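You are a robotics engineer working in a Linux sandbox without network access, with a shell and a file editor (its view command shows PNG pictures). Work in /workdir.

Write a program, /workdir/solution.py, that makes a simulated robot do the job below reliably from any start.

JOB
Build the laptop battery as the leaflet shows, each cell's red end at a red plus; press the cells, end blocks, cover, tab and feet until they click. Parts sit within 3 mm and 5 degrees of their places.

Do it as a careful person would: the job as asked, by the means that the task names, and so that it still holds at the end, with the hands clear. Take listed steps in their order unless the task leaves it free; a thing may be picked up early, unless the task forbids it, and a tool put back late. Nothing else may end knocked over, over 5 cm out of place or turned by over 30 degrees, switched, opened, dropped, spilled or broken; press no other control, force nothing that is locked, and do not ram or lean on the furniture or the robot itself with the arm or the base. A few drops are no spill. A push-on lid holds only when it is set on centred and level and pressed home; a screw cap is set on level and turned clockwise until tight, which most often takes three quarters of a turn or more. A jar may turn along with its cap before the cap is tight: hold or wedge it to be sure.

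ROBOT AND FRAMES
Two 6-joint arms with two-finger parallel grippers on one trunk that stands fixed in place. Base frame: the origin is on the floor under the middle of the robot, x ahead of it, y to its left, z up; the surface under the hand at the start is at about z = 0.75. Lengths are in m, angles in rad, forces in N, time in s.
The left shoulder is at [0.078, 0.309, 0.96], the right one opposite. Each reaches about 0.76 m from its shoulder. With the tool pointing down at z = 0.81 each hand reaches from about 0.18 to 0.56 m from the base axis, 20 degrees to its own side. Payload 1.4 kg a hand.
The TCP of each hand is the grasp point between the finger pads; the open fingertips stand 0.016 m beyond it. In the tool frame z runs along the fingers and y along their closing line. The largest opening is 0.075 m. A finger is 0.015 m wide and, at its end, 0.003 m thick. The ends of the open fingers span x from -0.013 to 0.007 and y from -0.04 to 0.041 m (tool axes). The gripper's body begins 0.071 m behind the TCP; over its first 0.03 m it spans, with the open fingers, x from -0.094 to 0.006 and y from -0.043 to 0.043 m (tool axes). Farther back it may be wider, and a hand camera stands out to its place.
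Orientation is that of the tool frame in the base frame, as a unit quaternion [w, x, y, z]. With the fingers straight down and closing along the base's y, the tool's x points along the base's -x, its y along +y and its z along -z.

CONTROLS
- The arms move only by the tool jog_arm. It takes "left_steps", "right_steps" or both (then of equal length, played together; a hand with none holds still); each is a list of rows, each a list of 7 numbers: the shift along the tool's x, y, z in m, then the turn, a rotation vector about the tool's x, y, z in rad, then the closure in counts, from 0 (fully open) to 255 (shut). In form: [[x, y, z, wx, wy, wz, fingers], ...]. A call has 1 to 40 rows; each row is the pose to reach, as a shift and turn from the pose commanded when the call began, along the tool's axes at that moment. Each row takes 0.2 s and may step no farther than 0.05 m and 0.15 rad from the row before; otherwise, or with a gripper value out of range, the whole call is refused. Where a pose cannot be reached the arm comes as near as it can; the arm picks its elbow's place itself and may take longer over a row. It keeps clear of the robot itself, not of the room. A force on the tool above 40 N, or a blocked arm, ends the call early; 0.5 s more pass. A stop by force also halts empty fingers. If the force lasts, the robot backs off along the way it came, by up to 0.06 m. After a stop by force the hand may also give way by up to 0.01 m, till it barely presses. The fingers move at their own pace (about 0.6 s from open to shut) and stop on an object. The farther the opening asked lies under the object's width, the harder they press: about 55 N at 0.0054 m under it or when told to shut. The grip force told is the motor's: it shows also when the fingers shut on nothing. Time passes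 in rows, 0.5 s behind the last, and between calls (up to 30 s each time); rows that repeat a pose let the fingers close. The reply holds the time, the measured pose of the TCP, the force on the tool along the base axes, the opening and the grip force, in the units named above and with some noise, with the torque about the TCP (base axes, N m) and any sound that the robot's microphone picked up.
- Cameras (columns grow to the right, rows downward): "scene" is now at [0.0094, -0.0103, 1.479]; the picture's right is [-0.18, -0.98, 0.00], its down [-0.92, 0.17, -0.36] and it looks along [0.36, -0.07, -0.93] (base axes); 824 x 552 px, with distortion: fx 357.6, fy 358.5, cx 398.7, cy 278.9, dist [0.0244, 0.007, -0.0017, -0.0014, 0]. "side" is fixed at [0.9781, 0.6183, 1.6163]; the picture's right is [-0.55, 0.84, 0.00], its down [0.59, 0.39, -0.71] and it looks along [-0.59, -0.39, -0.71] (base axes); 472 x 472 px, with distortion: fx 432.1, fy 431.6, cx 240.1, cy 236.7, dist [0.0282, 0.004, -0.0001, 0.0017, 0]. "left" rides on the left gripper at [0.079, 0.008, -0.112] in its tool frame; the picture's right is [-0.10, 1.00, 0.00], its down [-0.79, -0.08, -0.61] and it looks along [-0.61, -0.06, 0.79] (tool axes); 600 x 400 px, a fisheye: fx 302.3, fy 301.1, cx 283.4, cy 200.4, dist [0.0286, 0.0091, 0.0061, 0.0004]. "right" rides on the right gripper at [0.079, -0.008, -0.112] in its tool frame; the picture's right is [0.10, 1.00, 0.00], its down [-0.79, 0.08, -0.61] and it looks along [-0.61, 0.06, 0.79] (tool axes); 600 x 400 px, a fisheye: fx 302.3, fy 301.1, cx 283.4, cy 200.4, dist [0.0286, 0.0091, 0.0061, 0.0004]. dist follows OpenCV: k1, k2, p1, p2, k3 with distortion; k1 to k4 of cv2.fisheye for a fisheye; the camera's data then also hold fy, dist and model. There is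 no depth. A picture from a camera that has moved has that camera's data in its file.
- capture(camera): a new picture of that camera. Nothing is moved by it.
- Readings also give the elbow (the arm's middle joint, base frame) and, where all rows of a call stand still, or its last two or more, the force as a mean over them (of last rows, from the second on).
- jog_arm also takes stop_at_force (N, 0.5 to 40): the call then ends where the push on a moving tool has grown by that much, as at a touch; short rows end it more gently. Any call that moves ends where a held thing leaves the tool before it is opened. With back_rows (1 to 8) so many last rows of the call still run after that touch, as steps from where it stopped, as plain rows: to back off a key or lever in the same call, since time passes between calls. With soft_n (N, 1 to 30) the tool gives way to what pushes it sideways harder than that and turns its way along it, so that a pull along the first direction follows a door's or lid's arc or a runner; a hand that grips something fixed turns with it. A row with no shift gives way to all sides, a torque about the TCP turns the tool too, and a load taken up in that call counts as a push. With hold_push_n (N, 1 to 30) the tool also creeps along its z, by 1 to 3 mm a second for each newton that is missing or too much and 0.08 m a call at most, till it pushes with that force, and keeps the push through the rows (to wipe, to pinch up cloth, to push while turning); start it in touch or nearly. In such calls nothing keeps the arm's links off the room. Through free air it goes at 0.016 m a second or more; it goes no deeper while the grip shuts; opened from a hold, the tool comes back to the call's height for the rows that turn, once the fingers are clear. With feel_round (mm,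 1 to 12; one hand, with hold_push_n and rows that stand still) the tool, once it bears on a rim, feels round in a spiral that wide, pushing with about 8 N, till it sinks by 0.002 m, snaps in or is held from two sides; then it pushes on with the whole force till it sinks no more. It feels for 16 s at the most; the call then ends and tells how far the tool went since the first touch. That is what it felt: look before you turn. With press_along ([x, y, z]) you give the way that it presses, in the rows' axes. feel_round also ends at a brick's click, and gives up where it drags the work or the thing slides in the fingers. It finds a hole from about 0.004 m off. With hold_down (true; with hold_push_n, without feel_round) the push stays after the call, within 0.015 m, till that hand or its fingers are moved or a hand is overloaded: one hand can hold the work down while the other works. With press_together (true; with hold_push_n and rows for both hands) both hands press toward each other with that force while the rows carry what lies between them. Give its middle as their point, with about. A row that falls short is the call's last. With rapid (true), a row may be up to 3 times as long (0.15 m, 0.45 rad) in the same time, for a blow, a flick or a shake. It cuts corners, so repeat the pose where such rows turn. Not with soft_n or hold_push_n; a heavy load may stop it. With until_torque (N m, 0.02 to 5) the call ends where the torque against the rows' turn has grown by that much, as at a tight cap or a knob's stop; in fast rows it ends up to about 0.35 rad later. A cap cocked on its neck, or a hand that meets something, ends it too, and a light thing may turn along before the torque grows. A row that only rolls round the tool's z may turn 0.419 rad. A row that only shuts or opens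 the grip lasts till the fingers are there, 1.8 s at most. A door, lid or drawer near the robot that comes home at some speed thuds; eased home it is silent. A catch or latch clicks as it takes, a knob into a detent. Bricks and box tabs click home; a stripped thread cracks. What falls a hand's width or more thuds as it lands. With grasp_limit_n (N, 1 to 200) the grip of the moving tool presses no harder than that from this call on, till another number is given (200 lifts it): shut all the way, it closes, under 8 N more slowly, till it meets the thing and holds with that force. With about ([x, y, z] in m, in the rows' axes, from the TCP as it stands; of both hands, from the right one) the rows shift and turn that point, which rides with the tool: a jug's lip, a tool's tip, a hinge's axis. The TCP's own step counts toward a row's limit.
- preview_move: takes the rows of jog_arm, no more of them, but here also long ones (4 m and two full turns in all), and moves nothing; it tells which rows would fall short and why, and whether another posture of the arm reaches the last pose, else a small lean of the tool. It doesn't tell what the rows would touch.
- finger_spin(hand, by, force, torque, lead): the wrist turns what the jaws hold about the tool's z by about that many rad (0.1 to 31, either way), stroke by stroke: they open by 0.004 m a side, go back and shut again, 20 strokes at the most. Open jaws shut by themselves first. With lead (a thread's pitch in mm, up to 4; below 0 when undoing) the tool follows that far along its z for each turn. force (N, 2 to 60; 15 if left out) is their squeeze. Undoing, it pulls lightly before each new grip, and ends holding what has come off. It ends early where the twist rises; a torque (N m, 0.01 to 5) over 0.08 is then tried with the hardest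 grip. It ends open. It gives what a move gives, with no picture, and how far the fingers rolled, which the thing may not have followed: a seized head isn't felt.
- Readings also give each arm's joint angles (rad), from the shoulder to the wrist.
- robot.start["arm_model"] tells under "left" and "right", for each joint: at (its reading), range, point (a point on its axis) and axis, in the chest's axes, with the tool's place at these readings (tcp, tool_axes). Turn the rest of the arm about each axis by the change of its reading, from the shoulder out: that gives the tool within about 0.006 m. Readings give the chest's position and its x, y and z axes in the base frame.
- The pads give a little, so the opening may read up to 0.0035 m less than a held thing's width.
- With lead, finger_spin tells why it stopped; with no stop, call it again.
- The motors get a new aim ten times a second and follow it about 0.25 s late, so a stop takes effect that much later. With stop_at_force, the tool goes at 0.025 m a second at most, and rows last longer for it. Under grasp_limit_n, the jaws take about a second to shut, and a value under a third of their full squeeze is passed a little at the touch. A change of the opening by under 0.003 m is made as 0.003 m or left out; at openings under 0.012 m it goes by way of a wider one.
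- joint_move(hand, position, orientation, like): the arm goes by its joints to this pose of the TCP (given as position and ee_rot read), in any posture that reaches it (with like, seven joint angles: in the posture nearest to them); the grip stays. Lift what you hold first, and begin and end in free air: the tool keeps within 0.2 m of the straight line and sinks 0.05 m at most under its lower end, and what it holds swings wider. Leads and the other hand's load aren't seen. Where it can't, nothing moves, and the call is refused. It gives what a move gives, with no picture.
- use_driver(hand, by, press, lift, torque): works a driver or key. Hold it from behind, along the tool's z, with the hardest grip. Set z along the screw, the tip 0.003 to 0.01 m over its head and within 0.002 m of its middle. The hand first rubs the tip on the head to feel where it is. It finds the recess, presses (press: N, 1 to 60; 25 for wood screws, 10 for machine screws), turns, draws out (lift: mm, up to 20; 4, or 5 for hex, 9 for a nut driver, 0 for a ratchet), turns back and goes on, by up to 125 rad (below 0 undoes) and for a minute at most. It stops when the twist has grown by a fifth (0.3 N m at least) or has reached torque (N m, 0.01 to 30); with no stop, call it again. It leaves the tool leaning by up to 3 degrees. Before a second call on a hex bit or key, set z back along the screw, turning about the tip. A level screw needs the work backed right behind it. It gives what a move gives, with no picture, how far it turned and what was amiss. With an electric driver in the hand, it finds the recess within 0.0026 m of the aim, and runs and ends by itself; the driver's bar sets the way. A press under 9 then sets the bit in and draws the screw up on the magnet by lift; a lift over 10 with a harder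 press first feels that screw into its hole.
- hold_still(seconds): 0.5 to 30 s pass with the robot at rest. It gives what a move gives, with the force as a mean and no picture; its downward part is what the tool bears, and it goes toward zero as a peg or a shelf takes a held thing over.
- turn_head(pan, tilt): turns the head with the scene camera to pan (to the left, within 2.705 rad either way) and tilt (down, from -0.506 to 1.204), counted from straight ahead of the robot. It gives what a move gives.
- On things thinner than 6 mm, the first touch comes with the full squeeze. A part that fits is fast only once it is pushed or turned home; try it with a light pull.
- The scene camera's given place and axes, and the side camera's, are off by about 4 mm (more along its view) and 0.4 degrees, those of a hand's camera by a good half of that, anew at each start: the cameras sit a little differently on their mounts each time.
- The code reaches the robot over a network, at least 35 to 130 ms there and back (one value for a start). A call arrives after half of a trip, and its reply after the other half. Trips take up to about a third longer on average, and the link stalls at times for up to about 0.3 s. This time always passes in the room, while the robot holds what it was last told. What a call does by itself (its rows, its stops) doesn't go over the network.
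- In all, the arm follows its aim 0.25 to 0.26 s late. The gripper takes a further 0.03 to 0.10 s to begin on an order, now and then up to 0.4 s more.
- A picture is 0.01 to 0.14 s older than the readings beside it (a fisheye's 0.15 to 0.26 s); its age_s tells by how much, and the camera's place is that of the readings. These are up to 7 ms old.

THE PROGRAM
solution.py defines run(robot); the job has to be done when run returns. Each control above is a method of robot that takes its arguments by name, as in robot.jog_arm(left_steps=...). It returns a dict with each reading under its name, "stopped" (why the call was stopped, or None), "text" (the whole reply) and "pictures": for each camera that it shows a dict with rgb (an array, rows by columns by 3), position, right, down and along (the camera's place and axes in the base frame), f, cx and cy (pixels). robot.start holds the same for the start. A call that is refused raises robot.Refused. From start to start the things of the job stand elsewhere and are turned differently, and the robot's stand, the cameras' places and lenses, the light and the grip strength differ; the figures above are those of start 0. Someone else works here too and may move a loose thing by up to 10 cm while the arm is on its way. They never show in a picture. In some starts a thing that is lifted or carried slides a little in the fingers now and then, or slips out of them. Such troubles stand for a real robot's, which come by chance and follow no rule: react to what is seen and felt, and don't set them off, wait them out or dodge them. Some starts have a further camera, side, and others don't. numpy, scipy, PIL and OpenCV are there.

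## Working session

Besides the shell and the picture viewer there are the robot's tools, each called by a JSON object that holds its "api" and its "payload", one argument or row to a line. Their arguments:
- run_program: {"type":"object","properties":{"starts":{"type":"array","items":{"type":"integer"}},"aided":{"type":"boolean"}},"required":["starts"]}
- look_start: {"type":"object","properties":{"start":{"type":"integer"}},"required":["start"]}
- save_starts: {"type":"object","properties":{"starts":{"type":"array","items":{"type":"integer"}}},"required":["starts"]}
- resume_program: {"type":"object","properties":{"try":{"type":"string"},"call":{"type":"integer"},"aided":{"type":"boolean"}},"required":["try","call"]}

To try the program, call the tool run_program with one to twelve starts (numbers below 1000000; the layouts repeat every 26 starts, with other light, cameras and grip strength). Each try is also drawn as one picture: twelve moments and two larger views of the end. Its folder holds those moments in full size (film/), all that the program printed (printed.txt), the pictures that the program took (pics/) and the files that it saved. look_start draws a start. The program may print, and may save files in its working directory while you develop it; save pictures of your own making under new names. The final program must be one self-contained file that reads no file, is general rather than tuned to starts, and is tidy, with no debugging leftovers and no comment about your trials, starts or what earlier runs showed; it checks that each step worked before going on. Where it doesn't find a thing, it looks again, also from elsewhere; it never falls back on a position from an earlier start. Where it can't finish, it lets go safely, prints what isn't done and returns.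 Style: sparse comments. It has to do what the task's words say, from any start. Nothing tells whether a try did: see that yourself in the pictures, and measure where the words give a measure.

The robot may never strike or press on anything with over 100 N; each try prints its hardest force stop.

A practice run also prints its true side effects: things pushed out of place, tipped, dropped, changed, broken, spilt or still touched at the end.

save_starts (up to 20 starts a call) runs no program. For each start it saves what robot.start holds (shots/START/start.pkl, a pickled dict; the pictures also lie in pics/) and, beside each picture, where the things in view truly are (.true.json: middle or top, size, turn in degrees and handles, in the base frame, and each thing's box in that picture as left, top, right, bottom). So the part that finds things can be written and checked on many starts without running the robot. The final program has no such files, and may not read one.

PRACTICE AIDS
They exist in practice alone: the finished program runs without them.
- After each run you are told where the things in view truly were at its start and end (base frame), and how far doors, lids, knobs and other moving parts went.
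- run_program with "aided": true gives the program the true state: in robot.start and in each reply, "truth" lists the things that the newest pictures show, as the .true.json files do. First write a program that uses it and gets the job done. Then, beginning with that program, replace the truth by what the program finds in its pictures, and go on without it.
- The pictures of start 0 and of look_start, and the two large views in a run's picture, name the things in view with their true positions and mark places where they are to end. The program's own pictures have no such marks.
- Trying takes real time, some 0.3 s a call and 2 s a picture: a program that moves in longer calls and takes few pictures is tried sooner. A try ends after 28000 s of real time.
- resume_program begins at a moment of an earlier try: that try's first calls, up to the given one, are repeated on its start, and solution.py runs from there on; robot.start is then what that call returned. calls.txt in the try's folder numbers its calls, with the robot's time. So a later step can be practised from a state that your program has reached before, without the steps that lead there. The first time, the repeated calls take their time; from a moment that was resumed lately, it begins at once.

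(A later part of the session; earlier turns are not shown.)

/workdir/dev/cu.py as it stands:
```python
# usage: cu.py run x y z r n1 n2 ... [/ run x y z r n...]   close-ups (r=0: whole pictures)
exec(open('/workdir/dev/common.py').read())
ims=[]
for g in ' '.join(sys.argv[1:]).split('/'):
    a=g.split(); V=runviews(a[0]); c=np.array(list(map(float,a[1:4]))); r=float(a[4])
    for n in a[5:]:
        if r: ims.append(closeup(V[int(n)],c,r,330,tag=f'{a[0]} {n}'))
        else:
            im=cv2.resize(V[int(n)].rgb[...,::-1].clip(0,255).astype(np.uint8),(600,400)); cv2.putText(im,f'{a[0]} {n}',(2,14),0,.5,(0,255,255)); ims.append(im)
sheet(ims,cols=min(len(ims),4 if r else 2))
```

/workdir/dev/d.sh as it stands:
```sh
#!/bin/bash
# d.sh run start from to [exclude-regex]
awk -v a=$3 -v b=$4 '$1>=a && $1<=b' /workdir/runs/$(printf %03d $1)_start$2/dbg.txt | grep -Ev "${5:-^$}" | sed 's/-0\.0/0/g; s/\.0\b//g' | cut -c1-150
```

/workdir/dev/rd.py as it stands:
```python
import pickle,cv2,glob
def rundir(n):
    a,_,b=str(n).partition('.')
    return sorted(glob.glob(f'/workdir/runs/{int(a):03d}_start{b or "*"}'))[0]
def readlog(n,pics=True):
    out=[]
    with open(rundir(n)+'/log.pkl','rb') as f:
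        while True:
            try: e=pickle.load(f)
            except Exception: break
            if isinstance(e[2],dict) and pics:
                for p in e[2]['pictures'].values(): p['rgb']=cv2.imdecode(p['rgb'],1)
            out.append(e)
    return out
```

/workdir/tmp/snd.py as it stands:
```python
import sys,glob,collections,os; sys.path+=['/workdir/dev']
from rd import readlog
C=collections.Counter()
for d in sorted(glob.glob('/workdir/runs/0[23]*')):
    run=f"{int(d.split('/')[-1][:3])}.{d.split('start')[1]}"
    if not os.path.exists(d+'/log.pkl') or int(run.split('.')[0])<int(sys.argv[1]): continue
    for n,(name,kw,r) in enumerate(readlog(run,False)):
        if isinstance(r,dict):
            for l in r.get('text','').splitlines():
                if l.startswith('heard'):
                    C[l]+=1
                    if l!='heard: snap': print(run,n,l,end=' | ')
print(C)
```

{"api": "run_program", "payload": {
  "starts": [117,118,119,120,121,124,128,129,149,153,160,134],
  "aided": true
}}

```text
start 117: the program ran to its end; ended at 916 s after 480 calls; force stops 0; side effects: none; picture: runs/048_start117/film.png
truly, at the start (base frame, m): red protection board middle [0.441, -0.541, 0.759], turned -13.0 degrees; yellow thermal cutout middle [0.291, -0.457, 0.759], turned -31.0 degrees; green round cell middle [0.493, 0.079, 0.769], turned -103.0 degrees; green round cell middle [0.471, -0.014, 0.769], turned 76.0 degrees; green round cell middle [0.518, 0.074, 0.769], turned -91.0 degrees; green round cell middle [0.527, -0.028, 0.769], turned -104.0 degrees; green round cell middle [0.658, 0.121, 0.759], turned 145.0 degrees; green round cell middle [0.583, -0.041, 0.769], turned -104.0 degrees; blue contact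 block middle [0.423, -0.577, 0.757], turned 122.0 degrees; white charge gauge middle [0.493, -0.519, 0.767], turned -6.0 degrees; black battery cover middle [0.387, -0.265, 0.768], turned 63.0 degrees; orange release tab middle [0.351, -0.468, 0.765], turned 170.0 degrees; grey battery foot middle [0.307, -0.544, 0.755], turned -17.0 degrees; grey battery foot middle [0.57, -0.275, 0.765], turned 3.0 degrees; battery mat board middle [0.484, -0.205, 0.758], turned -104.0 degrees; battery leaflet middle [0.66, 0.36, 0.883], turned -83.0 degrees
truly, at the end (base frame, m): red protection board middle [0.53, -0.185, 0.772], turned 77.0 degrees; yellow thermal cutout middle [0.507, -0.281, 0.772], turned -104.0 degrees; green round cell middle [0.506, -0.211, 0.772], turned -103.0 degrees; green round cell middle [0.523, -0.286, 0.772], turned -104.0 degrees; green round cell middle [0.522, -0.143, 0.772], turned -103.0 degrees; green round cell middle [0.556, -0.152, 0.772], turned -103.0 degrees; green round cell middle [0.489, -0.278, 0.772], turned -104.0 degrees; green round cell middle [0.539, -0.219, 0.772], turned -104.0 degrees; blue contact block middle [0.495, -0.327, 0.773], turned 77.0 degrees; white charge gauge middle [0.55, -0.102, 0.773], turned 78.0 degrees; black battery cover middle [0.522, -0.215, 0.779], turned -104.0 degrees; orange release tab middle [0.535, -0.218, 0.79], turned -102.0 degrees; grey battery foot middle [0.542, -0.135, 0.79], turned 76.0 degrees; grey battery foot middle [0.503, -0.294, 0.79], turned 77.0 degrees; battery mat board middle [0.484, -0.205, 0.758], turned -104.0 degrees; grey battery shell middle [0.522, -0.215, 0.768], turned -104.0 degrees
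truly, parts that move: f six key slides from 0 (shut) to 2 (open) mm: -0 at the start, -0 to -0 on the way, -0 at the end; f seven key slides from 0 (shut) to 2 (open) mm: -0 at the start, -0 to -0 on the way, -0 at the end; f five key slides from 0 (shut) to 2 (open) mm: -0 at the start, -0 to -0 on the way, -0 at the end; louder button slides from 0 (shut) to 1 (open) mm: -0 at the start, -0 to -0 on the way, -0 at the end; quieter button slides from 0 (shut) to 1 (open) mm: -0 at the start, -0 to -0 on the way, -0 at the end; fan wheel turns from 0 (shut) to 360 (open) degrees: -0 at the start, -0 to -0 on the way, -0 at the end; f one key slides from 0 (shut) to 2 (open) mm: -0 at the start, -0 to -0 on the way, -0 at the end; f two key slides from 0 (shut) to 2 (open) mm: -0 at the start, -0 to -0 on the way, -0 at the end
Trouble: something is in the way of the left hand
The battery is built.
calls 480 sim s 915 MB 198 real s 1017 cpu s 120

start 118: the program ran to its end; ended at 839 s after 462 calls; force stops 1, the hardest at 40 N; side effects: none; picture: runs/048_start118/film.png
truly, at the start (base frame, m): red protection board middle [0.297, -0.252, 0.759], turned 84.0 degrees; yellow thermal cutout middle [0.298, -0.091, 0.759], turned -59.0 degrees; green round cell middle [0.323, 0.259, 0.769], turned 60.0 degrees; green round cell middle [0.365, 0.184, 0.769], turned 89.0 degrees; green round cell middle [0.396, 0.279, 0.771], turned 44.0 degrees; green round cell middle [0.423, 0.182, 0.769], turned -91.0 degrees; green round cell middle [0.483, 0.277, 0.769], turned -91.0 degrees; green round cell middle [0.481, 0.181, 0.769], turned -91.0 degrees; blue contact block middle [0.377, -0.342, 0.76], turned -70.0 degrees; white charge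 gauge middle [0.536, -0.135, 0.76], turned -2.0 degrees; black battery cover middle [0.36, 0.002, 0.768], turned -91.0 degrees; orange release tab middle [0.298, -0.377, 0.755], turned -72.0 degrees; grey battery foot middle [0.445, -0.201, 0.765], turned 154.0 degrees; grey battery foot middle [0.396, -0.178, 0.765], turned -134.0 degrees; battery mat board middle [0.418, 0.001, 0.758], turned -91.0 degrees; grey battery shell middle [0.458, 0.0, 0.768], turned -91.0 degrees
truly, at the end (base frame, m): red protection board middle [0.459, 0.03, 0.772], turned 89.0 degrees; yellow thermal cutout middle [0.456, -0.068, 0.772], turned -91.0 degrees; green round cell middle [0.442, 0.069, 0.772], turned -91.0 degrees; green round cell middle [0.439, -0.069, 0.772], turned -91.0 degrees; green round cell middle [0.441, 0.0, 0.772], turned -92.0 degrees; green round cell middle [0.477, 0.068, 0.772], turned -91.0 degrees; green round cell middle [0.474, -0.069, 0.772], turned -92.0 degrees; green round cell middle [0.475, 0.0, 0.772], turned -91.0 degrees; blue contact block middle [0.455, -0.116, 0.773], turned -92.0 degrees; white charge gauge middle [0.461, 0.115, 0.773], turned -91.0 degrees; black battery cover middle [0.458, 0.0, 0.779], turned -92.0 degrees; orange release tab middle [0.471, 0.0, 0.79], turned 91.0 degrees; grey battery foot middle [0.46, 0.082, 0.79], turned -90.0 degrees; grey battery foot middle [0.456, -0.082, 0.79], turned -92.0 degrees; battery leaflet middle [0.472, 0.585, 0.883], turned -71.0 degrees; top key middle [0.586, 0.355, 0.774], slid to -0.0 (shut 0.0, open 0.002)
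truly, parts that move: top key slides from 0 (shut) to 2 (open) mm: -0 at the start, -0 to -0 on the way, -0 at the end; prt key slides from 0 (shut) to 2 (open) mm: -0 at the start, -0 to -0 on the way, -0 at the end; power button slides from 0 (shut) to 1 (open) mm: -0 at the start, -0 to -0 on the way, -0 at the end; f five key slides from 0 (shut) to 2 (open) mm: -0 at the start, -0 to -0 on the way, -0 at the end; louder button slides from 0 (shut) to 1 (open) mm: -0 at the start, -0 to -0 on the way, -0 at the end; quieter button slides from 0 (shut) to 1 (open) mm: -0 at the start, -0 to -0 on the way, -0 at the end; front left heat sink screw turns from 0 (shut) to 2320 (open) degrees: 0 at the start, 0 to 0 on the way, 0 at the end; front right heat sink screw turns from 0 (shut) to 2320 (open) degrees: 0 at the start, 0 to 0 on the way, 0 at the end
The battery is built.
calls 462 sim s 839 MB 196 real s 922 cpu s 72

start 119: the program ran to its end; ended at 1022 s after 550 calls; force stops 1, the hardest at 65 N; side effects: none; picture: runs/048_start119/film.png
truly, at the start (base frame, m): red protection board middle [0.584, -0.135, 0.769], turned 100.0 degrees; yellow thermal cutout middle [0.615, 0.061, 0.754], turned -73.0 degrees; green round cell middle [0.368, 0.359, 0.769], turned -77.0 degrees; green round cell middle [0.39, 0.266, 0.769], turned 103.0 degrees; green round cell middle [0.424, 0.373, 0.769], turned 103.0 degrees; green round cell middle [0.446, 0.279, 0.769], turned -77.0 degrees; green round cell middle [0.481, 0.386, 0.769], turned -77.0 degrees; green round cell middle [0.503, 0.292, 0.769], turned -77.0 degrees; blue contact block middle [0.495, -0.189, 0.767], turned -71.0 degrees; white charge gauge middle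 [0.554, -0.251, 0.757], turned 169.0 degrees; black battery cover middle [0.431, 0.089, 0.768], turned -77.0 degrees; orange release tab middle [0.447, -0.151, 0.765], turned -78.0 degrees; grey battery foot middle [0.457, -0.225, 0.765], turned 103.0 degrees; grey battery foot middle [0.385, -0.026, 0.755], turned -83.0 degrees; battery mat board middle [0.488, 0.102, 0.758], turned -77.0 degrees; grey battery shell middle [0.527, 0.111, 0.768], turned -77.0 degrees
truly, at the end (base frame, m): red protection board middle [0.52, 0.14, 0.772], turned -77.0 degrees; yellow thermal cutout middle [0.543, 0.044, 0.772], turned -77.0 degrees; green round cell middle [0.559, 0.047, 0.772], turned -77.0 degrees; green round cell middle [0.525, 0.04, 0.772], turned -77.0 degrees; green round cell middle [0.51, 0.107, 0.772], turned -76.0 degrees; green round cell middle [0.543, 0.115, 0.772], turned -77.0 degrees; green round cell middle [0.494, 0.174, 0.772], turned -77.0 degrees; green round cell middle [0.527, 0.182, 0.772], turned -77.0 degrees; blue contact block middle [0.553, -0.002, 0.773], turned -76.0 degrees; white charge gauge middle [0.5, 0.223, 0.773], turned 103.0 degrees; black battery cover middle [0.526, 0.111, 0.779], turned -77.0 degrees; orange release tab middle [0.539, 0.114, 0.79], turned -78.0 degrees; grey battery foot middle [0.545, 0.031, 0.79], turned 102.0 degrees; grey battery foot middle [0.508, 0.191, 0.79], turned -77.0 degrees; battery leaflet middle [0.393, 0.681, 0.883], turned -57.0 degrees; top key middle [0.562, 0.487, 0.774], slid to -0.0 (shut 0.0, open 0.002)
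truly, parts that move: top key slides from 0 (shut) to 2 (open) mm: -0 at the start, -0 to -0 on the way, -0 at the end; num key slides from 0 (shut) to 2 (open) mm: -0 at the start, -0 to -0 on the way, -0 at the end; f five key slides from 0 (shut) to 2 (open) mm: -0 at the start, -0 to -0 on the way, -0 at the end; f four key slides from 0 (shut) to 2 (open) mm: -0 at the start, -0 to -0 on the way, -0 at the end; louder button slides from 0 (shut) to 1 (open) mm: -0 at the start, -0 to -0 on the way, -0 at the end; quieter button slides from 0 (shut) to 1 (open) mm: -0 at the start, -0 to -0 on the way, -0 at the end; fan wheel turns from 0 (shut) to 360 (open) degrees: -0 at the start, -0 to -0 on the way, -0 at the end; f two key slides from 0 (shut) to 2 (open) mm: -0 at the start, -0 to -0 on the way, -0 at the end
Trouble: the left arm stopped short: stopped in row 19 (left hand): the held thing left the tool; the commanded pose is now the measured one
Trouble: the board is not seated
Trouble: the grasp of the cutout failed
The battery is built.
calls 550 sim s 1022 MB 193 real s 1138 cpu s 111

start 120: the program ran to its end; ended at 963 s after 524 calls; force stops 1, the hardest at 40 N; side effects: none; picture: runs/048_start120/film.png
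truly, at the start (base frame, m): red protection board middle [0.336, -0.251, 0.769], turned 55.0 degrees; yellow thermal cutout middle [0.446, -0.278, 0.765], turned 131.0 degrees; green round cell middle [0.334, 0.232, 0.769], turned -15.0 degrees; green round cell middle [0.355, 0.142, 0.769], turned 78.0 degrees; green round cell middle [0.398, 0.227, 0.769], turned -86.0 degrees; green round cell middle [0.44, 0.137, 0.769], turned 95.0 degrees; green round cell middle [0.489, 0.213, 0.769], turned -102.0 degrees; green round cell middle [0.505, 0.126, 0.769], turned 106.0 degrees; blue contact block middle [0.449, -0.19, 0.767], turned 143.0 degrees; white charge gauge middle [0.277, -0.237, 0.767], turned -111.0 degrees; black battery cover middle [0.318, -0.036, 0.768], turned -102.0 degrees; orange release tab middle [0.193, -0.388, 0.755], turned -77.0 degrees; grey battery foot middle [0.46, -0.25, 0.758], turned 130.0 degrees; grey battery foot middle [0.258, -0.384, 0.755], turned -107.0 degrees; battery mat board middle [0.375, -0.048, 0.758], turned -102.0 degrees; grey battery shell middle [0.414, -0.056, 0.768], turned -102.0 degrees
truly, at the end (base frame, m): red protection board middle [0.42, -0.026, 0.772], turned 79.0 degrees; yellow thermal cutout middle [0.4, -0.122, 0.772], turned -101.0 degrees; green round cell middle [0.445, 0.009, 0.772], turned -103.0 degrees; green round cell middle [0.411, 0.016, 0.772], turned -102.0 degrees; green round cell middle [0.431, -0.059, 0.772], turned -102.0 degrees; green round cell middle [0.397, -0.052, 0.772], turned -101.0 degrees; green round cell middle [0.416, -0.126, 0.772], turned -102.0 degrees; green round cell middle [0.383, -0.119, 0.772], turned -102.0 degrees; blue contact block middle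 [0.39, -0.168, 0.773], turned -102.0 degrees; white charge gauge middle [0.437, 0.058, 0.773], turned -100.0 degrees; black battery cover middle [0.414, -0.055, 0.779], turned -102.0 degrees; orange release tab middle [0.426, -0.058, 0.79], turned -102.0 degrees; grey battery foot middle [0.397, -0.136, 0.79], turned -102.0 degrees; grey battery foot middle [0.431, 0.025, 0.79], turned -103.0 degrees; battery leaflet middle [0.533, 0.517, 0.883], turned -82.0 degrees; copper heat sink middle [0.529, -0.318, 0.766], turned -104.0 degrees
truly, parts that move: power button slides from 0 (shut) to 1 (open) mm: -0 at the start, -0 to -0 on the way, -0 at the end; f five key slides from 0 (shut) to 2 (open) mm: -0 at the start, -0 to -0 on the way, -0 at the end; louder button slides from 0 (shut) to 1 (open) mm: -0 at the start, -0 to -0 on the way, -0 at the end; quieter button slides from 0 (shut) to 1 (open) mm: -0 at the start, -0 to -0 on the way, -0 at the end; fan wheel turns from 0 (shut) to 360 (open) degrees: -0 at the start, -0 to -0 on the way, -0 at the end; f one key slides from 0 (shut) to 2 (open) mm: -0 at the start, -0 to -0 on the way, -0 at the end; f two key slides from 0 (shut) to 2 (open) mm: -0 at the start, -0 to -0 on the way, -0 at the end; front left heat sink screw turns from 0 (shut) to 2320 (open) degrees: 0 at the start, 0 to 0 on the way, 0 at the end
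Trouble: the left arm stopped short: stopped in row 9 (left hand): the held thing left the tool; the commanded pose is now the measured one
The battery is built.
calls 524 sim s 963 MB 173 real s 1076 cpu s 99

start 121: the program ran to its end; ended at 823 s after 448 calls; force stops 0; side effects: none; picture: runs/048_start121/film.png
truly, at the start (base frame, m): red protection board middle [0.486, -0.247, 0.769], turned 15.0 degrees; yellow thermal cutout middle [0.532, -0.038, 0.769], turned -142.0 degrees; green round cell middle [0.362, 0.286, 0.769], turned -87.0 degrees; green round cell middle [0.367, 0.191, 0.769], turned 93.0 degrees; green round cell middle [0.42, 0.289, 0.769], turned 93.0 degrees; green round cell middle [0.424, 0.193, 0.769], turned -87.0 degrees; green round cell middle [0.504, 0.295, 0.769], turned 108.0 degrees; green round cell middle [0.482, 0.196, 0.769], turned -87.0 degrees; blue contact block middle [0.369, -0.219, 0.767], turned 28.0 degrees; white charge gauge middle [0.561, -0.157, 0.762], turned 13.0 degrees; black battery cover middle [0.376, 0.009, 0.768], turned -87.0 degrees; orange release tab middle [0.352, -0.343, 0.755], turned -24.0 degrees; grey battery foot middle [0.471, -0.347, 0.755], turned 53.0 degrees; grey battery foot middle [0.421, -0.35, 0.755], turned -91.0 degrees; battery mat board middle [0.434, 0.012, 0.758], turned -87.0 degrees; grey battery shell middle [0.474, 0.014, 0.768], turned -87.0 degrees
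truly, at the end (base frame, m): red protection board middle [0.472, 0.043, 0.772], turned 93.0 degrees; yellow thermal cutout middle [0.477, -0.055, 0.772], turned -87.0 degrees; green round cell middle [0.494, -0.055, 0.772], turned -88.0 degrees; green round cell middle [0.46, -0.056, 0.772], turned -88.0 degrees; green round cell middle [0.453, 0.082, 0.772], turned -87.0 degrees; green round cell middle [0.491, 0.014, 0.772], turned -88.0 degrees; green round cell middle [0.456, 0.013, 0.772], turned -87.0 degrees; green round cell middle [0.488, 0.083, 0.772], turned -89.0 degrees; blue contact block middle [0.479, -0.102, 0.773], turned 92.0 degrees; white charge gauge middle [0.468, 0.129, 0.773], turned -89.0 degrees; black battery cover middle [0.474, 0.013, 0.779], turned -87.0 degrees; orange release tab middle [0.487, 0.014, 0.79], turned -88.0 degrees; grey battery foot middle [0.477, -0.068, 0.79], turned 92.0 degrees; grey battery foot middle [0.47, 0.095, 0.79], turned -88.0 degrees; battery leaflet middle [0.445, 0.598, 0.883], turned -67.0 degrees; top key middle [0.575, 0.377, 0.774], slid to -0.0 (shut 0.0, open 0.002)
truly, parts that move: pgup key slides from 0 (shut) to 2 (open) mm: -0 at the start, -0 to -0 on the way, -0 at the end; top key slides from 0 (shut) to 2 (open) mm: -0 at the start, -0 to -0 on the way, -0 at the end; prt key slides from 0 (shut) to 2 (open) mm: -0 at the start, -0 to -0 on the way, -0 at the end; louder button slides from 0 (shut) to 1 (open) mm: -0 at the start, -0 to -0 on the way, -0 at the end; quieter button slides from 0 (shut) to 1 (open) mm: -0 at the start, -0 to -0 on the way, -0 at the end; front left heat sink screw turns from 0 (shut) to 2320 (open) degrees: 0 at the start, 0 to 0 on the way, 0 at the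 end; esc key slides from 0 (shut) to 2 (open) mm: -0 at the start, -0 to -0 on the way, -0 at the end; f two key slides from 0 (shut) to 2 (open) mm: -0 at the start, -0 to -0 on the way, -0 at the end
Trouble: the left arm stopped short: stopped in row 7 (left hand): the held thing left the tool; the commanded pose is now the measured one
The battery is built.
calls 448 sim s 823 MB 187 real s 932 cpu s 85

start 124: the program ran to its end; ended at 786 s after 429 calls; force stops 0; side effects: none; picture: runs/048_start124/film.png
truly, at the start (base frame, m): red protection board middle [0.516, -0.361, 0.759], turned -151.0 degrees; yellow thermal cutout middle [0.33, -0.317, 0.759], turned -129.0 degrees; green round cell middle [0.296, 0.278, 0.769], turned -48.0 degrees; green round cell middle [0.342, 0.172, 0.769], turned 97.0 degrees; green round cell middle [0.356, 0.265, 0.769], turned 101.0 degrees; green round cell middle [0.4, 0.179, 0.769], turned -83.0 degrees; green round cell middle [0.461, 0.321, 0.769], turned -19.0 degrees; green round cell middle [0.457, 0.186, 0.769], turned -83.0 degrees; blue contact block middle [0.563, -0.263, 0.766], turned 132.0 degrees; white charge gauge middle [0.402, -0.19, 0.767], turned -157.0 degrees; black battery cover middle [0.364, -0.008, 0.768], turned -83.0 degrees; orange release tab middle [0.36, -0.21, 0.765], turned -40.0 degrees; grey battery foot middle [0.304, -0.07, 0.755], turned 73.0 degrees; grey battery foot middle [0.531, -0.064, 0.765], turned -21.0 degrees; battery mat board middle [0.422, -0.001, 0.758], turned -83.0 degrees; grey battery shell middle [0.461, 0.003, 0.768], turned -83.0 degrees
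truly, at the end (base frame, m): red protection board middle [0.458, 0.033, 0.772], turned -83.0 degrees; yellow thermal cutout middle [0.469, -0.064, 0.772], turned -82.0 degrees; green round cell middle [0.47, 0.074, 0.772], turned -83.0 degrees; green round cell middle [0.452, -0.067, 0.772], turned -83.0 degrees; green round cell middle [0.444, 0.001, 0.772], turned -83.0 degrees; green round cell middle [0.486, -0.063, 0.772], turned -84.0 degrees; green round cell middle [0.436, 0.07, 0.772], turned -83.0 degrees; green round cell middle [0.478, 0.005, 0.772], turned -83.0 degrees; blue contact block middle [0.475, -0.111, 0.773], turned 96.0 degrees; white charge gauge middle [0.447, 0.118, 0.773], turned -83.0 degrees; black battery cover middle [0.461, 0.003, 0.779], turned -83.0 degrees; orange release tab middle [0.474, 0.005, 0.79], turned -83.0 degrees; grey battery foot middle [0.47, -0.078, 0.79], turned 98.0 degrees; grey battery foot middle [0.451, 0.085, 0.79], turned -84.0 degrees; battery leaflet middle [0.392, 0.585, 0.883], turned -63.0 degrees; top key middle [0.538, 0.373, 0.774], slid to -0.0 (shut 0.0, open 0.002)
truly, parts that move: top key slides from 0 (shut) to 2 (open) mm: -0 at the start, -0 to -0 on the way, -0 at the end; ins key slides from 0 (shut) to 2 (open) mm: -0 at the start, -0 to -0 on the way, -0 at the end; f five key slides from 0 (shut) to 2 (open) mm: -0 at the start, -0 to -0 on the way, -0 at the end; f four key slides from 0 (shut) to 2 (open) mm: -0 at the start, -0 to -0 on the way, -0 at the end; louder button slides from 0 (shut) to 1 (open) mm: -0 at the start, -0 to -0 on the way, -0 at the end; quieter button slides from 0 (shut) to 1 (open) mm: -0 at the start, -0 to -0 on the way, -0 at the end; f one key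 slides from 0 (shut) to 2 (open) mm: -0 at the start, -0 to -0 on the way, -0 at the end; fan wheel turns from 0 (shut) to 360 (open) degrees: -0 at the start, -0 to -0 on the way, -0 at the end
Trouble: the left arm stopped short: stopped in row 6 (left hand): the held thing left the tool; the commanded pose is now the measured one
The battery is built.
calls 429 sim s 786 MB 186 real s 915 cpu s 77

start 128: the program ran to its end; ended at 6853 s after 2711 calls; force stops 0; side effects: none; picture: runs/048_start128/film.png
truly, at the start (base frame, m): red protection board middle [0.513, -0.213, 0.769], turned -90.0 degrees; yellow thermal cutout middle [0.363, -0.408, 0.759], turned -141.0 degrees; green round cell middle [0.355, 0.234, 0.769], turned -89.0 degrees; green round cell middle [0.357, 0.138, 0.769], turned 91.0 degrees; green round cell middle [0.413, 0.235, 0.769], turned 91.0 degrees; green round cell middle [0.415, 0.139, 0.769], turned -89.0 degrees; green round cell middle [0.507, 0.227, 0.769], turned -105.0 degrees; green round cell middle [0.473, 0.14, 0.769], turned -89.0 degrees; blue contact block middle [0.415, -0.315, 0.767], turned 75.0 degrees; white charge gauge middle [0.304, -0.173, 0.763], turned -39.0 degrees; black battery cover middle [0.361, -0.044, 0.768], turned -89.0 degrees; orange release tab middle [0.339, -0.262, 0.765], turned 145.0 degrees; grey battery foot middle [0.598, -0.406, 0.755], turned 127.0 degrees; grey battery foot middle [0.536, -0.033, 0.761], turned -92.0 degrees; battery mat board middle [0.419, -0.043, 0.758], turned -89.0 degrees; grey battery shell middle [0.459, -0.042, 0.768], turned -89.0 degrees
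truly, at the end (base frame, m): red protection board middle [0.459, -0.012, 0.772], turned -89.0 degrees; yellow thermal cutout middle [0.46, -0.11, 0.772], turned -89.0 degrees; green round cell middle [0.477, -0.11, 0.772], turned -89.0 degrees; green round cell middle [0.443, -0.111, 0.772], turned -89.0 degrees; green round cell middle [0.441, -0.042, 0.772], turned -89.0 degrees; green round cell middle [0.476, -0.041, 0.772], turned -89.0 degrees; green round cell middle [0.44, 0.027, 0.772], turned -89.0 degrees; green round cell middle [0.475, 0.028, 0.772], turned -88.0 degrees; blue contact block middle [0.461, -0.157, 0.773], turned 91.0 degrees; white charge gauge middle [0.456, 0.074, 0.773], turned 91.0 degrees; black battery cover middle [0.459, -0.042, 0.779], turned -89.0 degrees; orange release tab middle [0.339, -0.262, 0.765], turned 145.0 degrees; grey battery foot middle [0.598, -0.406, 0.755], turned 127.0 degrees; grey battery foot middle [0.457, 0.04, 0.79], turned -89.0 degrees; battery leaflet middle [0.447, 0.543, 0.883], turned -69.0 degrees; top key middle [0.572, 0.319, 0.774], slid to -0.0 (shut 0.0, open 0.002)
truly, parts that move: top key slides from 0 (shut) to 2 (open) mm: -0 at the start, -0 to -0 on the way, -0 at the end; pgup key slides from 0 (shut) to 2 (open) mm: -0 at the start, -0 to -0 on the way, -0 at the end; f five key slides from 0 (shut) to 2 (open) mm: -0 at the start, -0 to -0 on the way, -0 at the end; f six key slides from 0 (shut) to 2 (open) mm: -0 at the start, -0 to -0 on the way, -0 at the end; f four key slides from 0 (shut) to 2 (open) mm: -0 at the start, -0 to -0 on the way, -0 at the end; louder button slides from 0 (shut) to 1 (open) mm: -0 at the start, -0 to -0 on the way, -0 at the end; quieter button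 slides from 0 (shut) to 1 (open) mm: -0 at the start, -0 to -0 on the way, -0 at the end; f one key slides from 0 (shut) to 2 (open) mm: -0 at the start, -0 to -0 on the way, -0 at the end
Trouble: the cell is not under the fingers
Trouble: no board is to be seen
Trouble: no foot is to be seen
Trouble: no foot is to be found where it can be grasped
Trouble: no foot is to be seen
Trouble: no foot is to be found where it can be grasped
Trouble: no foot is to be seen
Trouble: no foot is to be found where it can be grasped
Trouble: no foot is to be seen
Trouble: no foot is to be found where it can be grasped
Trouble: no foot is to be seen
Trouble: no foot is to be seen
Trouble: no foot is to be found where it can be grasped
Trouble: no foot is to be seen
Trouble: no foot is to be seen
Trouble: no foot is to be seen
Not done: right foot, tab
calls 2711 sim s 6853 MB 196 real s 7240 cpu s 2601

start 129: the program ran to its end; ended at 816 s after 448 calls; force stops 0; side effects: none; picture: runs/048_start129/film.png
truly, at the start (base frame, m): red protection board middle [0.477, -0.183, 0.759], turned 80.0 degrees; yellow thermal cutout middle [0.24, -0.202, 0.769], turned -90.0 degrees; green round cell middle [0.379, 0.224, 0.769], turned -102.0 degrees; green round cell middle [0.359, 0.131, 0.769], turned 78.0 degrees; green round cell middle [0.436, 0.212, 0.769], turned 78.0 degrees; green round cell middle [0.415, 0.118, 0.769], turned -102.0 degrees; green round cell middle [0.492, 0.2, 0.769], turned -102.0 degrees; green round cell middle [0.472, 0.106, 0.769], turned -102.0 degrees; blue contact block middle [0.345, -0.24, 0.767], turned -30.0 degrees; white charge gauge middle [0.432, -0.282, 0.767], turned -137.0 degrees; black battery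 cover middle [0.32, -0.047, 0.768], turned -102.0 degrees; orange release tab middle [0.246, -0.092, 0.757], turned -122.0 degrees; grey battery foot middle [0.255, -0.019, 0.755], turned 34.0 degrees; grey battery foot middle [0.225, -0.346, 0.765], turned -13.0 degrees; battery mat board middle [0.377, -0.06, 0.758], turned -102.0 degrees; grey battery shell middle [0.416, -0.068, 0.768], turned -102.0 degrees
truly, at the end (base frame, m): red protection board middle [0.423, -0.039, 0.772], turned 78.0 degrees; yellow thermal cutout middle [0.401, -0.134, 0.772], turned -102.0 degrees; green round cell middle [0.418, -0.139, 0.772], turned -103.0 degrees; green round cell middle [0.384, -0.132, 0.772], turned -103.0 degrees; green round cell middle [0.399, -0.065, 0.772], turned -102.0 degrees; green round cell middle [0.447, -0.005, 0.772], turned -102.0 degrees; green round cell middle [0.413, 0.003, 0.772], turned -102.0 degrees; green round cell middle [0.433, -0.072, 0.772], turned -102.0 degrees; blue contact block middle [0.391, -0.181, 0.773], turned 76.0 degrees; white charge gauge middle [0.44, 0.045, 0.773], turned -103.0 degrees; black battery cover middle [0.416, -0.068, 0.779], turned -102.0 degrees; orange release tab middle [0.428, -0.071, 0.79], turned 77.0 degrees; grey battery foot middle [0.433, 0.012, 0.79], turned 78.0 degrees; grey battery foot middle [0.398, -0.148, 0.79], turned 78.0 degrees; battery leaflet middle [0.54, 0.504, 0.883], turned -82.0 degrees; copper heat sink middle [0.529, -0.331, 0.766], turned -104.0 degrees
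truly, parts that move: power button slides from 0 (shut) to 1 (open) mm: -0 at the start, -0 to -0 on the way, -0 at the end; f five key slides from 0 (shut) to 2 (open) mm: -0 at the start, -0 to -0 on the way, -0 at the end; louder button slides from 0 (shut) to 1 (open) mm: -0 at the start, -0 to -0 on the way, -0 at the end; quieter button slides from 0 (shut) to 1 (open) mm: -0 at the start, -0 to -0 on the way, -0 at the end; fan wheel turns from 0 (shut) to 360 (open) degrees: -0 at the start, -0 to -0 on the way, -0 at the end; front left heat sink screw turns from 0 (shut) to 2320 (open) degrees: 0 at the start, 0 to 0 on the way, 0 at the end; front right heat sink screw turns from 0 (shut) to 2320 (open) degrees: 0 at the start, 0 to 0 on the way, 0 at the end; f two key slides from 0 (shut) to 2 (open) mm: -0 at the start, -0 to -0 on the way, -0 at the end
The battery is built.
calls 448 sim s 816 MB 194 real s 940 cpu s 87

start 149: the program ran to its end; ended at 3965 s after 1802 calls; force stops 0; side effects: none; picture: runs/048_start149/film.png
truly, at the start (base frame, m): red protection board middle [0.429, -0.423, 0.768], turned -89.0 degrees; yellow thermal cutout middle [0.511, -0.279, 0.769], turned -169.0 degrees; green round cell middle [0.53, 0.163, 0.771], turned 61.0 degrees; green round cell middle [0.52, 0.082, 0.769], turned 84.0 degrees; green round cell middle [0.588, 0.171, 0.769], turned 84.0 degrees; green round cell middle [0.578, 0.076, 0.769], turned -96.0 degrees; green round cell middle [0.638, 0.181, 0.771], turned -133.0 degrees; green round cell middle [0.636, 0.07, 0.769], turned -96.0 degrees; blue contact block middle [0.587, -0.445, 0.757], turned -110.0 degrees; white charge gauge middle [0.484, -0.442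, 0.757], turned -119.0 degrees; black battery cover middle [0.502, -0.1, 0.768], turned -96.0 degrees; orange release tab middle [0.42, -0.188, 0.755], turned -128.0 degrees; grey battery foot middle [0.531, -0.386, 0.765], turned 109.0 degrees; grey battery foot middle [0.661, -0.207, 0.763], turned 126.0 degrees; battery mat board middle [0.56, -0.105, 0.758], turned -96.0 degrees; grey battery shell middle [0.6, -0.109, 0.768], turned -96.0 degrees
truly, at the end (base frame, m): red protection board middle [0.429, -0.424, 0.768], turned -89.0 degrees; yellow thermal cutout middle [0.512, -0.279, 0.769], turned -169.0 degrees; green round cell middle [0.59, -0.04, 0.772], turned -96.0 degrees; green round cell middle [0.617, -0.112, 0.772], turned -96.0 degrees; green round cell middle [0.61, -0.18, 0.772], turned -97.0 degrees; green round cell middle [0.607, -0.044, 0.78], turned -97.0 degrees; green round cell middle [0.583, -0.108, 0.772], turned -94.0 degrees; green round cell middle [0.624, -0.043, 0.772], turned -96.0 degrees; blue contact block middle [0.588, -0.225, 0.773], turned -97.0 degrees; white charge gauge middle [0.612, 0.005, 0.773], turned -96.0 degrees; black battery cover middle [0.503, -0.1, 0.768], turned -96.0 degrees; orange release tab middle [0.42, -0.188, 0.755], turned -128.0 degrees; grey battery foot middle [0.531, -0.386, 0.765], turned 109.0 degrees; grey battery foot middle [0.662, -0.207, 0.762], turned 129.0 degrees
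truly, parts that move: f five key slides from 0 (shut) to 2 (open) mm: -0 at the start, -0 to -0 on the way, -0 at the end; power button slides from 0 (shut) to 1 (open) mm: -0 at the start, -0 to -0 on the way, -0 at the end; louder button slides from 0 (shut) to 1 (open) mm: -0 at the start, -0 to -0 on the way, -0 at the end; quieter button slides from 0 (shut) to 1 (open) mm: -0 at the start, -0 to -0 on the way, -0 at the end; fan wheel turns from 0 (shut) to 360 (open) degrees: -0 at the start, -0 to -0 on the way, -0 at the end; f two key slides from 0 (shut) to 2 (open) mm: -0 at the start, -0 to -0 on the way, -0 at the end; f one key slides from 0 (shut) to 2 (open) mm: -0 at the start, -0 to -0 on the way, -0 at the end; f four key slides from 0 (shut) to 2 (open) mm: -0 at the start, -0 to -0 on the way, -0 at the end
Trouble: the right arm stopped short: stopped in row 6 (right hand): the held thing left the tool; the commanded pose is now the measured one
Trouble: no cell is to be seen
Trouble: no cell is to be seen
Trouble: no cell is to be seen
Trouble: no cell is to be seen
Trouble: no cell is to be seen
Trouble: no cell is to be seen
Trouble: no cell is to be seen
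Trouble: no cell is to be seen
Trouble: no cell is to be seen
Trouble: no cell is to be seen
Trouble: no cell is to be seen
Trouble: no cell is to be seen
Trouble: no cell is to be seen
Trouble: no cell is to be seen
Not done: cell 6, board, cutout, cover, left foot, right foot, tab
calls 1802 sim s 3965 MB 203 real s 3980 cpu s 1182

start 153: the program ran to its end; ended at 985 s after 546 calls; force stops 1, the hardest at 40 N; side effects: none; picture: runs/048_start153/film.png
truly, at the start (base frame, m): red protection board middle [0.468, -0.092, 0.769], turned 18.0 degrees; yellow thermal cutout middle [0.492, -0.276, 0.759], turned 154.0 degrees; green round cell middle [0.442, 0.367, 0.769], turned -85.0 degrees; green round cell middle [0.41, 0.278, 0.769], turned -10.0 degrees; green round cell middle [0.499, 0.371, 0.769], turned 95.0 degrees; green round cell middle [0.507, 0.275, 0.769], turned -85.0 degrees; green round cell middle [0.557, 0.376, 0.769], turned -85.0 degrees; green round cell middle [0.565, 0.28, 0.769], turned -85.0 degrees; blue contact block middle [0.452, -0.226, 0.767], turned 107.0 degrees; white charge gauge middle [0.537, -0.263, 0.757], turned -8.0 degrees; black battery cover middle [0.464, 0.09, 0.768], turned -85.0 degrees; orange release tab middle [0.431, -0.148, 0.763], turned 45.0 degrees; grey battery foot middle [0.652, 0.009, 0.758], turned -54.0 degrees; grey battery foot middle [0.584, -0.282, 0.755], turned 83.0 degrees; battery leaflet middle [0.517, 0.688, 0.883], turned -67.0 degrees
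truly, at the end (base frame, m): red protection board middle [0.559, 0.127, 0.772], turned -85.0 degrees; yellow thermal cutout middle [0.567, 0.029, 0.772], turned 94.0 degrees; green round cell middle [0.584, 0.029, 0.772], turned -86.0 degrees; green round cell middle [0.538, 0.164, 0.772], turned -87.0 degrees; green round cell middle [0.549, 0.027, 0.772], turned -85.0 degrees; green round cell middle [0.573, 0.167, 0.772], turned -85.0 degrees; green round cell middle [0.544, 0.095, 0.772], turned -85.0 degrees; green round cell middle [0.578, 0.098, 0.772], turned -86.0 degrees; blue contact block middle [0.57, -0.018, 0.773], turned 94.0 degrees; white charge gauge middle [0.552, 0.212, 0.773], turned 94.0 degrees; black battery cover middle [0.561, 0.097, 0.779], turned -86.0 degrees; orange release tab middle [0.574, 0.098, 0.79], turned 94.0 degrees; grey battery foot middle [0.567, 0.015, 0.79], turned -86.0 degrees; grey battery foot middle [0.555, 0.179, 0.79], turned -85.0 degrees; battery leaflet middle [0.517, 0.688, 0.883], turned -67.0 degrees
truly, parts that move: power button slides from 0 (shut) to 1 (open) mm: -0 at the start, -0 to -0 on the way, -0 at the end; f five key slides from 0 (shut) to 2 (open) mm: -0 at the start, -0 to -0 on the way, -0 at the end; louder button slides from 0 (shut) to 1 (open) mm: -0 at the start, -0 to -0 on the way, -0 at the end; quieter button slides from 0 (shut) to 1 (open) mm: -0 at the start, -0 to -0 on the way, -0 at the end; fan wheel turns from 0 (shut) to 360 (open) degrees: -0 at the start, -0 to -0 on the way, -0 at the end; f two key slides from 0 (shut) to 2 (open) mm: -0 at the start, -0 to -0 on the way, -0 at the end; f one key slides from 0 (shut) to 2 (open) mm: -0 at the start, -0 to -0 on the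 way, -0 at the end; mute button slides from 0 (shut) to 1 (open) mm: -0 at the start, -0 to -0 on the way, -0 at the end
Trouble: the gauge is not under the fingers
The battery is built.
calls 546 sim s 985 MB 178 real s 1062 cpu s 105

start 160: the program ran to its end; ended at 927 s after 512 calls; force stops 0; side effects: none; picture: runs/048_start160/film.png
truly, at the start (base frame, m): red protection board middle [0.629, -0.16, 0.769], turned -89.0 degrees; yellow thermal cutout middle [0.578, -0.222, 0.769], turned -21.0 degrees; green round cell middle [0.396, 0.284, 0.769], turned -76.0 degrees; green round cell middle [0.418, 0.19, 0.769], turned 104.0 degrees; green round cell middle [0.452, 0.297, 0.769], turned 104.0 degrees; green round cell middle [0.475, 0.204, 0.769], turned -76.0 degrees; green round cell middle [0.54, 0.33, 0.769], turned -109.0 degrees; green round cell middle [0.531, 0.217, 0.769], turned -76.0 degrees; blue contact block middle [0.411, -0.064, 0.762], turned -104.0 degrees; white charge gauge middle [0.476, -0.178, 0.767], turned 107.0 degrees; black battery cover middle [0.461, 0.013, 0.768], turned -76.0 degrees; orange release tab middle [0.559, -0.338, 0.755], turned -18.0 degrees; grey battery foot middle [0.651, -0.004, 0.758], turned -80.0 degrees; grey battery foot middle [0.686, -0.316, 0.755], turned -133.0 degrees; battery mat board middle [0.517, 0.027, 0.758], turned -76.0 degrees; grey battery shell middle [0.556, 0.036, 0.768], turned -76.0 degrees
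truly, at the end (base frame, m): red protection board middle [0.55, 0.065, 0.772], turned -76.0 degrees; yellow thermal cutout middle [0.573, -0.03, 0.772], turned -77.0 degrees; green round cell middle [0.59, -0.027, 0.772], turned -77.0 degrees; green round cell middle [0.557, -0.035, 0.772], turned -76.0 degrees; green round cell middle [0.54, 0.032, 0.772], turned -76.0 degrees; green round cell middle [0.558, 0.108, 0.772], turned -76.0 degrees; green round cell middle [0.524, 0.1, 0.772], turned -76.0 degrees; green round cell middle [0.574, 0.041, 0.772], turned -77.0 degrees; blue contact block middle [0.584, -0.076, 0.773], turned -76.0 degrees; white charge gauge middle [0.53, 0.149, 0.773], turned 103.0 degrees; black battery cover middle [0.557, 0.036, 0.779], turned -77.0 degrees; orange release tab middle [0.57, 0.039, 0.79], turned -77.0 degrees; grey battery foot middle [0.576, -0.043, 0.79], turned -75.0 degrees; grey battery foot middle [0.538, 0.116, 0.79], turned 103.0 degrees; battery leaflet middle [0.419, 0.605, 0.883], turned -56.0 degrees; top key middle [0.589, 0.413, 0.774], slid to -0.0 (shut 0.0, open 0.002)
truly, parts that move: top key slides from 0 (shut) to 2 (open) mm: -0 at the start, -0 to -0 on the way, -0 at the end; brk key slides from 0 (shut) to 2 (open) mm: -0 at the start, -0 to -0 on the way, -0 at the end; f five key slides from 0 (shut) to 2 (open) mm: -0 at the start, -0 to -0 on the way, -0 at the end; f four key slides from 0 (shut) to 2 (open) mm: -0 at the start, -0 to -0 on the way, -0 at the end; louder button slides from 0 (shut) to 1 (open) mm: -0 at the start, -0 to -0 on the way, -0 at the end; quieter button slides from 0 (shut) to 1 (open) mm: -0 at the start, -0 to -0 on the way, -0 at the end; f two key slides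 from 0 (shut) to 2 (open) mm: -0 at the start, -0 to -0 on the way, -0 at the end; f one key slides from 0 (shut) to 2 (open) mm: -0 at the start, -0 to -0 on the way, -0 at the end
The battery is built.
calls 512 sim s 927 MB 186 real s 1022 cpu s 80

start 134: the program ran to its end; ended at 986 s after 529 calls; force stops 0; side effects: none; picture: runs/048_start134/film.png
truly, at the start (base frame, m): red protection board middle [0.629, -0.16, 0.769], turned -89.0 degrees; yellow thermal cutout middle [0.578, -0.222, 0.769], turned -21.0 degrees; green round cell middle [0.396, 0.283, 0.769], turned -77.0 degrees; green round cell middle [0.418, 0.19, 0.769], turned 103.0 degrees; green round cell middle [0.452, 0.297, 0.769], turned 103.0 degrees; green round cell middle [0.475, 0.204, 0.769], turned -77.0 degrees; green round cell middle [0.54, 0.33, 0.769], turned -109.0 degrees; green round cell middle [0.531, 0.217, 0.769], turned -77.0 degrees; blue contact block middle [0.411, -0.064, 0.762], turned -104.0 degrees; white charge gauge middle [0.476, -0.178, 0.767], turned 107.0 degrees; black battery cover middle [0.461, 0.013, 0.768], turned -77.0 degrees; orange release tab middle [0.559, -0.338, 0.755], turned -18.0 degrees; grey battery foot middle [0.651, -0.004, 0.758], turned -80.0 degrees; grey battery foot middle [0.686, -0.316, 0.755], turned -133.0 degrees; battery mat board middle [0.517, 0.027, 0.758], turned -77.0 degrees; grey battery shell middle [0.556, 0.036, 0.768], turned -77.0 degrees
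truly, at the end (base frame, m): red protection board middle [0.55, 0.065, 0.772], turned -76.0 degrees; yellow thermal cutout middle [0.573, -0.03, 0.772], turned -77.0 degrees; green round cell middle [0.59, -0.027, 0.772], turned -77.0 degrees; green round cell middle [0.556, -0.035, 0.772], turned -76.0 degrees; green round cell middle [0.524, 0.099, 0.772], turned -76.0 degrees; green round cell middle [0.557, 0.107, 0.772], turned -76.0 degrees; green round cell middle [0.574, 0.04, 0.772], turned -77.0 degrees; green round cell middle [0.54, 0.032, 0.772], turned -77.0 degrees; blue contact block middle [0.584, -0.076, 0.773], turned -77.0 degrees; white charge gauge middle [0.53, 0.148, 0.773], turned 104.0 degrees; black battery cover middle [0.557, 0.036, 0.779], turned -77.0 degrees; orange release tab middle [0.57, 0.039, 0.79], turned -76.0 degrees; grey battery foot middle [0.576, -0.044, 0.79], turned -76.0 degrees; grey battery foot middle [0.538, 0.116, 0.79], turned -75.0 degrees; battery leaflet middle [0.419, 0.605, 0.883], turned -57.0 degrees; top key middle [0.589, 0.412, 0.774], slid to -0.0 (shut 0.0, open 0.002)
truly, parts that move: top key slides from 0 (shut) to 2 (open) mm: -0 at the start, -0 to -0 on the way, -0 at the end; brk key slides from 0 (shut) to 2 (open) mm: -0 at the start, -0 to -0 on the way, -0 at the end; f five key slides from 0 (shut) to 2 (open) mm: -0 at the start, -0 to -0 on the way, -0 at the end; f four key slides from 0 (shut) to 2 (open) mm: -0 at the start, -0 to -0 on the way, -0 at the end; louder button slides from 0 (shut) to 1 (open) mm: -0 at the start, -0 to -0 on the way, -0 at the end; quieter button slides from 0 (shut) to 1 (open) mm: -0 at the start, -0 to -0 on the way, -0 at the end; f two key slides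 from 0 (shut) to 2 (open) mm: -0 at the start, -0 to -0 on the way, -0 at the end; f one key slides from 0 (shut) to 2 (open) mm: -0 at the start, -0 to -0 on the way, -0 at the end
Trouble: the left arm stopped short: stopped in row 5 (left hand): the held thing left the tool; the commanded pose is now the measured one
Trouble: the cover is not seated
The battery is built.
calls 529 sim s 986 MB 191 real s 1085 cpu s 104
```

```bash
cd /workdir && cp solution.py tmp/sol048.py; python3 tmp/snd.py 48; grep -E "found foot|found board|=====|TROUBLE" runs/048_start128/dbg.txt | head -42 | sed 's/-0\.0/0/g; s/\.0\b//g' | cut -c1-110
```

```text
Counter()
4 found board [170.2 50.3 9 0 0 179.3] 
4 found foot [-7.7 78.4 0.3 -22.9 -1.4 -3.4] 
20 ===== gauge 
51 ===== contact block 
80 ===== cell 1 
109 ===== cell 2 
133 ===== cell 3 
161 ===== cell 4 
189 ===== cell 5 
194 TROUBLE the cell is not under the fingers 
200 found board [170.1 50.3 9 0 0 179.4] TRUE [171.6 52 9] y-1 t0
200 found foot [-7.6 78.4 0.3 -22.8 -1.5 -3.5] TRUE [-8 77.2 1] y-3 t25
200 found foot [-178.4 -42.6 5.5 0 0 -83.6] TRUE [-8 77.2 1] y-3 t25
234 ===== cell 6 
265 ===== board 
270 found foot [-7.7 78.4 0.3 -22.9 -1.4 -3.3] TRUE [-8 77.2 1] y-3 t25
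270 found foot [-180.2 -42.6 5.5 0 0 -83.4] TRUE [-8 77.2 1] y-3 t25
328 TROUBLE no board is to be seen 
333 found board [170.4 50.1 9 0 0 179.1] TRUE [171.6 52 9] y-1 t0
333 found foot [-7.9 78.4 0.3 -22.9 -1.2 -2.9] TRUE [-8 77.2 1] y-3 t25
333 found foot [-177.4 -42.7 5.5 0 0 -84.2] TRUE [-8 77.2 1] y-3 t25
361 ===== cutout 
383 ===== cover 
408 ===== left foot 
413 found foot [81 41.1 8 63.4 -90 0] TRUE [-8 77.2 0] y-3 t25
446 ===== right foot 
460 found foot [364.8 125 -2 30 -90 0] TRUE [366.1 132.6 -5] y-144 t0
481 found foot [-282 -55 8 169 -90 0] TRUE [-82.3 -0.6 30] y0 t0
513 found foot [190.5 -63.5 5.5 0 0 -125.7] TRUE [366.1 132.6 -5] y-144 t0
552 found foot [144.9 73.2 3 -155.7 -44.1 90] TRUE [366.1 132.6 -5] y-144 t0
596 found foot [-300.3 -53.4 8 169.7 -90 0] TRUE [-82.3 -0.6 30] y0 t0
662 TROUBLE no foot is to be seen 
670 found foot [-178.1 -42.6 5.5 0 0 -83.8] TRUE [-82.3 -0.6 30] y0 t0
678 found foot [88.6 48.4 5.5 0 0 70.8] TRUE [-82.3 -0.6 30] y0 t0
690 found foot [-278.3 15.2 5.5 0 0 -80.3] TRUE [-82.3 -0.6 30] y0 t0
700 found foot [364.9 125.1 -2 35.4 -90 0] TRUE [366.1 132.6 -5] y-144 t0
716 found foot [-281.7 -56.2 8 169.3 -90 0] TRUE [-82.3 -0.6 30] y0 t0
748 found foot [195.2 -62.1 5.5 0 0 -124.3] TRUE [366.1 132.6 -5] y-144 t0
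765 found foot [-297.7 -52.9 8 30.8 -90 0] TRUE [-82.3 -0.6 30] y0 t0
808 found foot [143.1 73.1 3.1 -154.6 -44.3 90] TRUE [366.1 132.6 -5] y-144 t0
810 TROUBLE no foot is to be found where it can be grasped 
881 TROUBLE no foot is to be seen 
```

```bash
cd /workdir && dev/d.sh 48 128 265 270 "found";  dev/d.sh 48 128 458 466; python3 dev/cu.py 48.128 366 130 -5 50 4 460 462 464 / 48.128 170 50 5 80 267 270 335 337 2>&1 | tail -1; grep -h "found foot \[36" runs/0*_start{24,50,76,102}/dbg.txt | head -5
```

```text
265 ===== board 
267 look r 0.79/133 0.61/738 [0 0.3 0.3 0.1 0 -0.1] 
267 measure board 0.17 False [168.8 56.4 4.5 90 0 177.9] TRUE [171.6 52 9] y-1 t0
270 head view 0.57 
460 look r 0.77/160 0.60/93 [-0.6 -0.2 0.1 0 0.1 0.2] 
460 found foot [364.8 125 -2 30 -90 0] TRUE [366.1 132.6 -5] y-144 t0
462 look r 0.00/0 0.00/0 [0 0 0 0 0 0] 
462 measure foot 0.32 True [365.4 123.8 -2 35.4 -90 0] TRUE [366.1 132.6 -5] y-144 t0
462 refine foot 0.32/121 False [364.4 124.6 -1.8 120.4 -88.6 94.2] TRUE [366.1 132.6 -5] y-144 t0
464 look r 0.00/0 0.00/0 [0 0 0 0 0 0] 
464 measure foot 0.23 False [366.8 131.1 -4.5 0 0 -144.5] TRUE [366.1 132.6 -5] y-144 t0
464 refine foot 0.39/104 True [366.6 132 -4.5 0.3 -0.4 -144.9] TRUE [366.1 132.6 -5] y-144 t0
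381 found foot [364.3 125.6 -2.0 35.1 -90.0 0.0] TRUE [366.1 132.6 -5.0] y-144 t0
390 found foot [364.8 125.4 -2.0 31.0 -90.0 0.0] TRUE [366.1 132.6 -5.0] y-144 t0
```

View /workdir/tmp/o1.png

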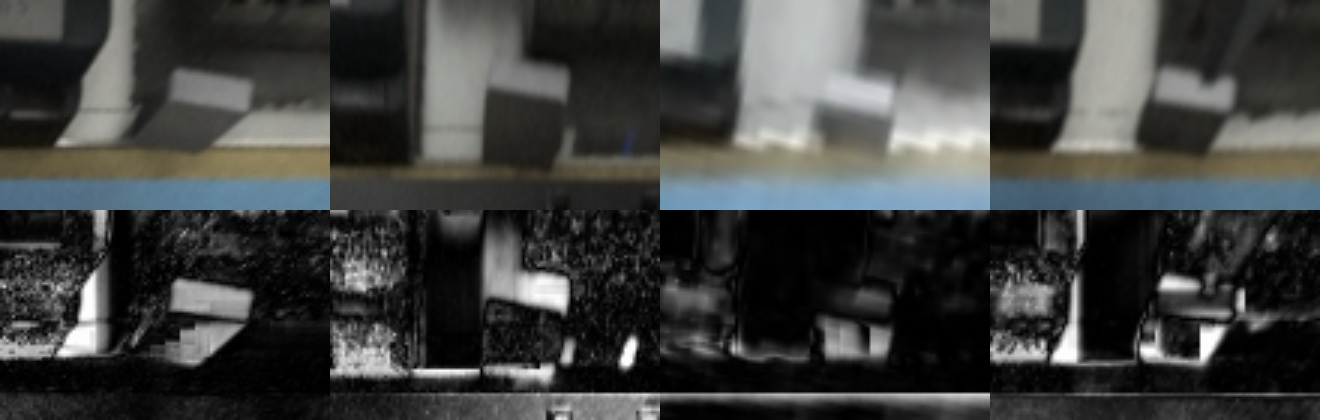

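```bash
cd /workdir && dev/d.sh 48 128 334 345 "found" | head -5; python3 dev/cu.py 48.128 366 130 -5 50 4 460 462 464 / 48.128 170 50 5 80 267 270
```

```text
336 look r 0.74/301 0.62/751 [0 0 0.3 0 0.1 -0.1] 
338 look r 0.81/141 0.60/729 [0.2 -0.4 0.1 0 0 0] 
338 measure board 0.71 True [171.5 51.1 9 0 0 179.2] TRUE [171.6 52 9] y-1 t0
338 refine board 0.60/641 True [172 51.4 8.8 -1.9 0.1 178.9] TRUE [171.6 52 9] y-1 t0
338 plan right 0.53 True take [174.9 50.6 28.7 -177.9 19.9 -0.4] leave [-26.8 -0.3 34.9 180 20 0] bash: 16190 Killed                     python3 dev/cu.py 48.128 366 130 -5 50 4 460 462 464 / 48.128 170 50 5 80 267 270
```

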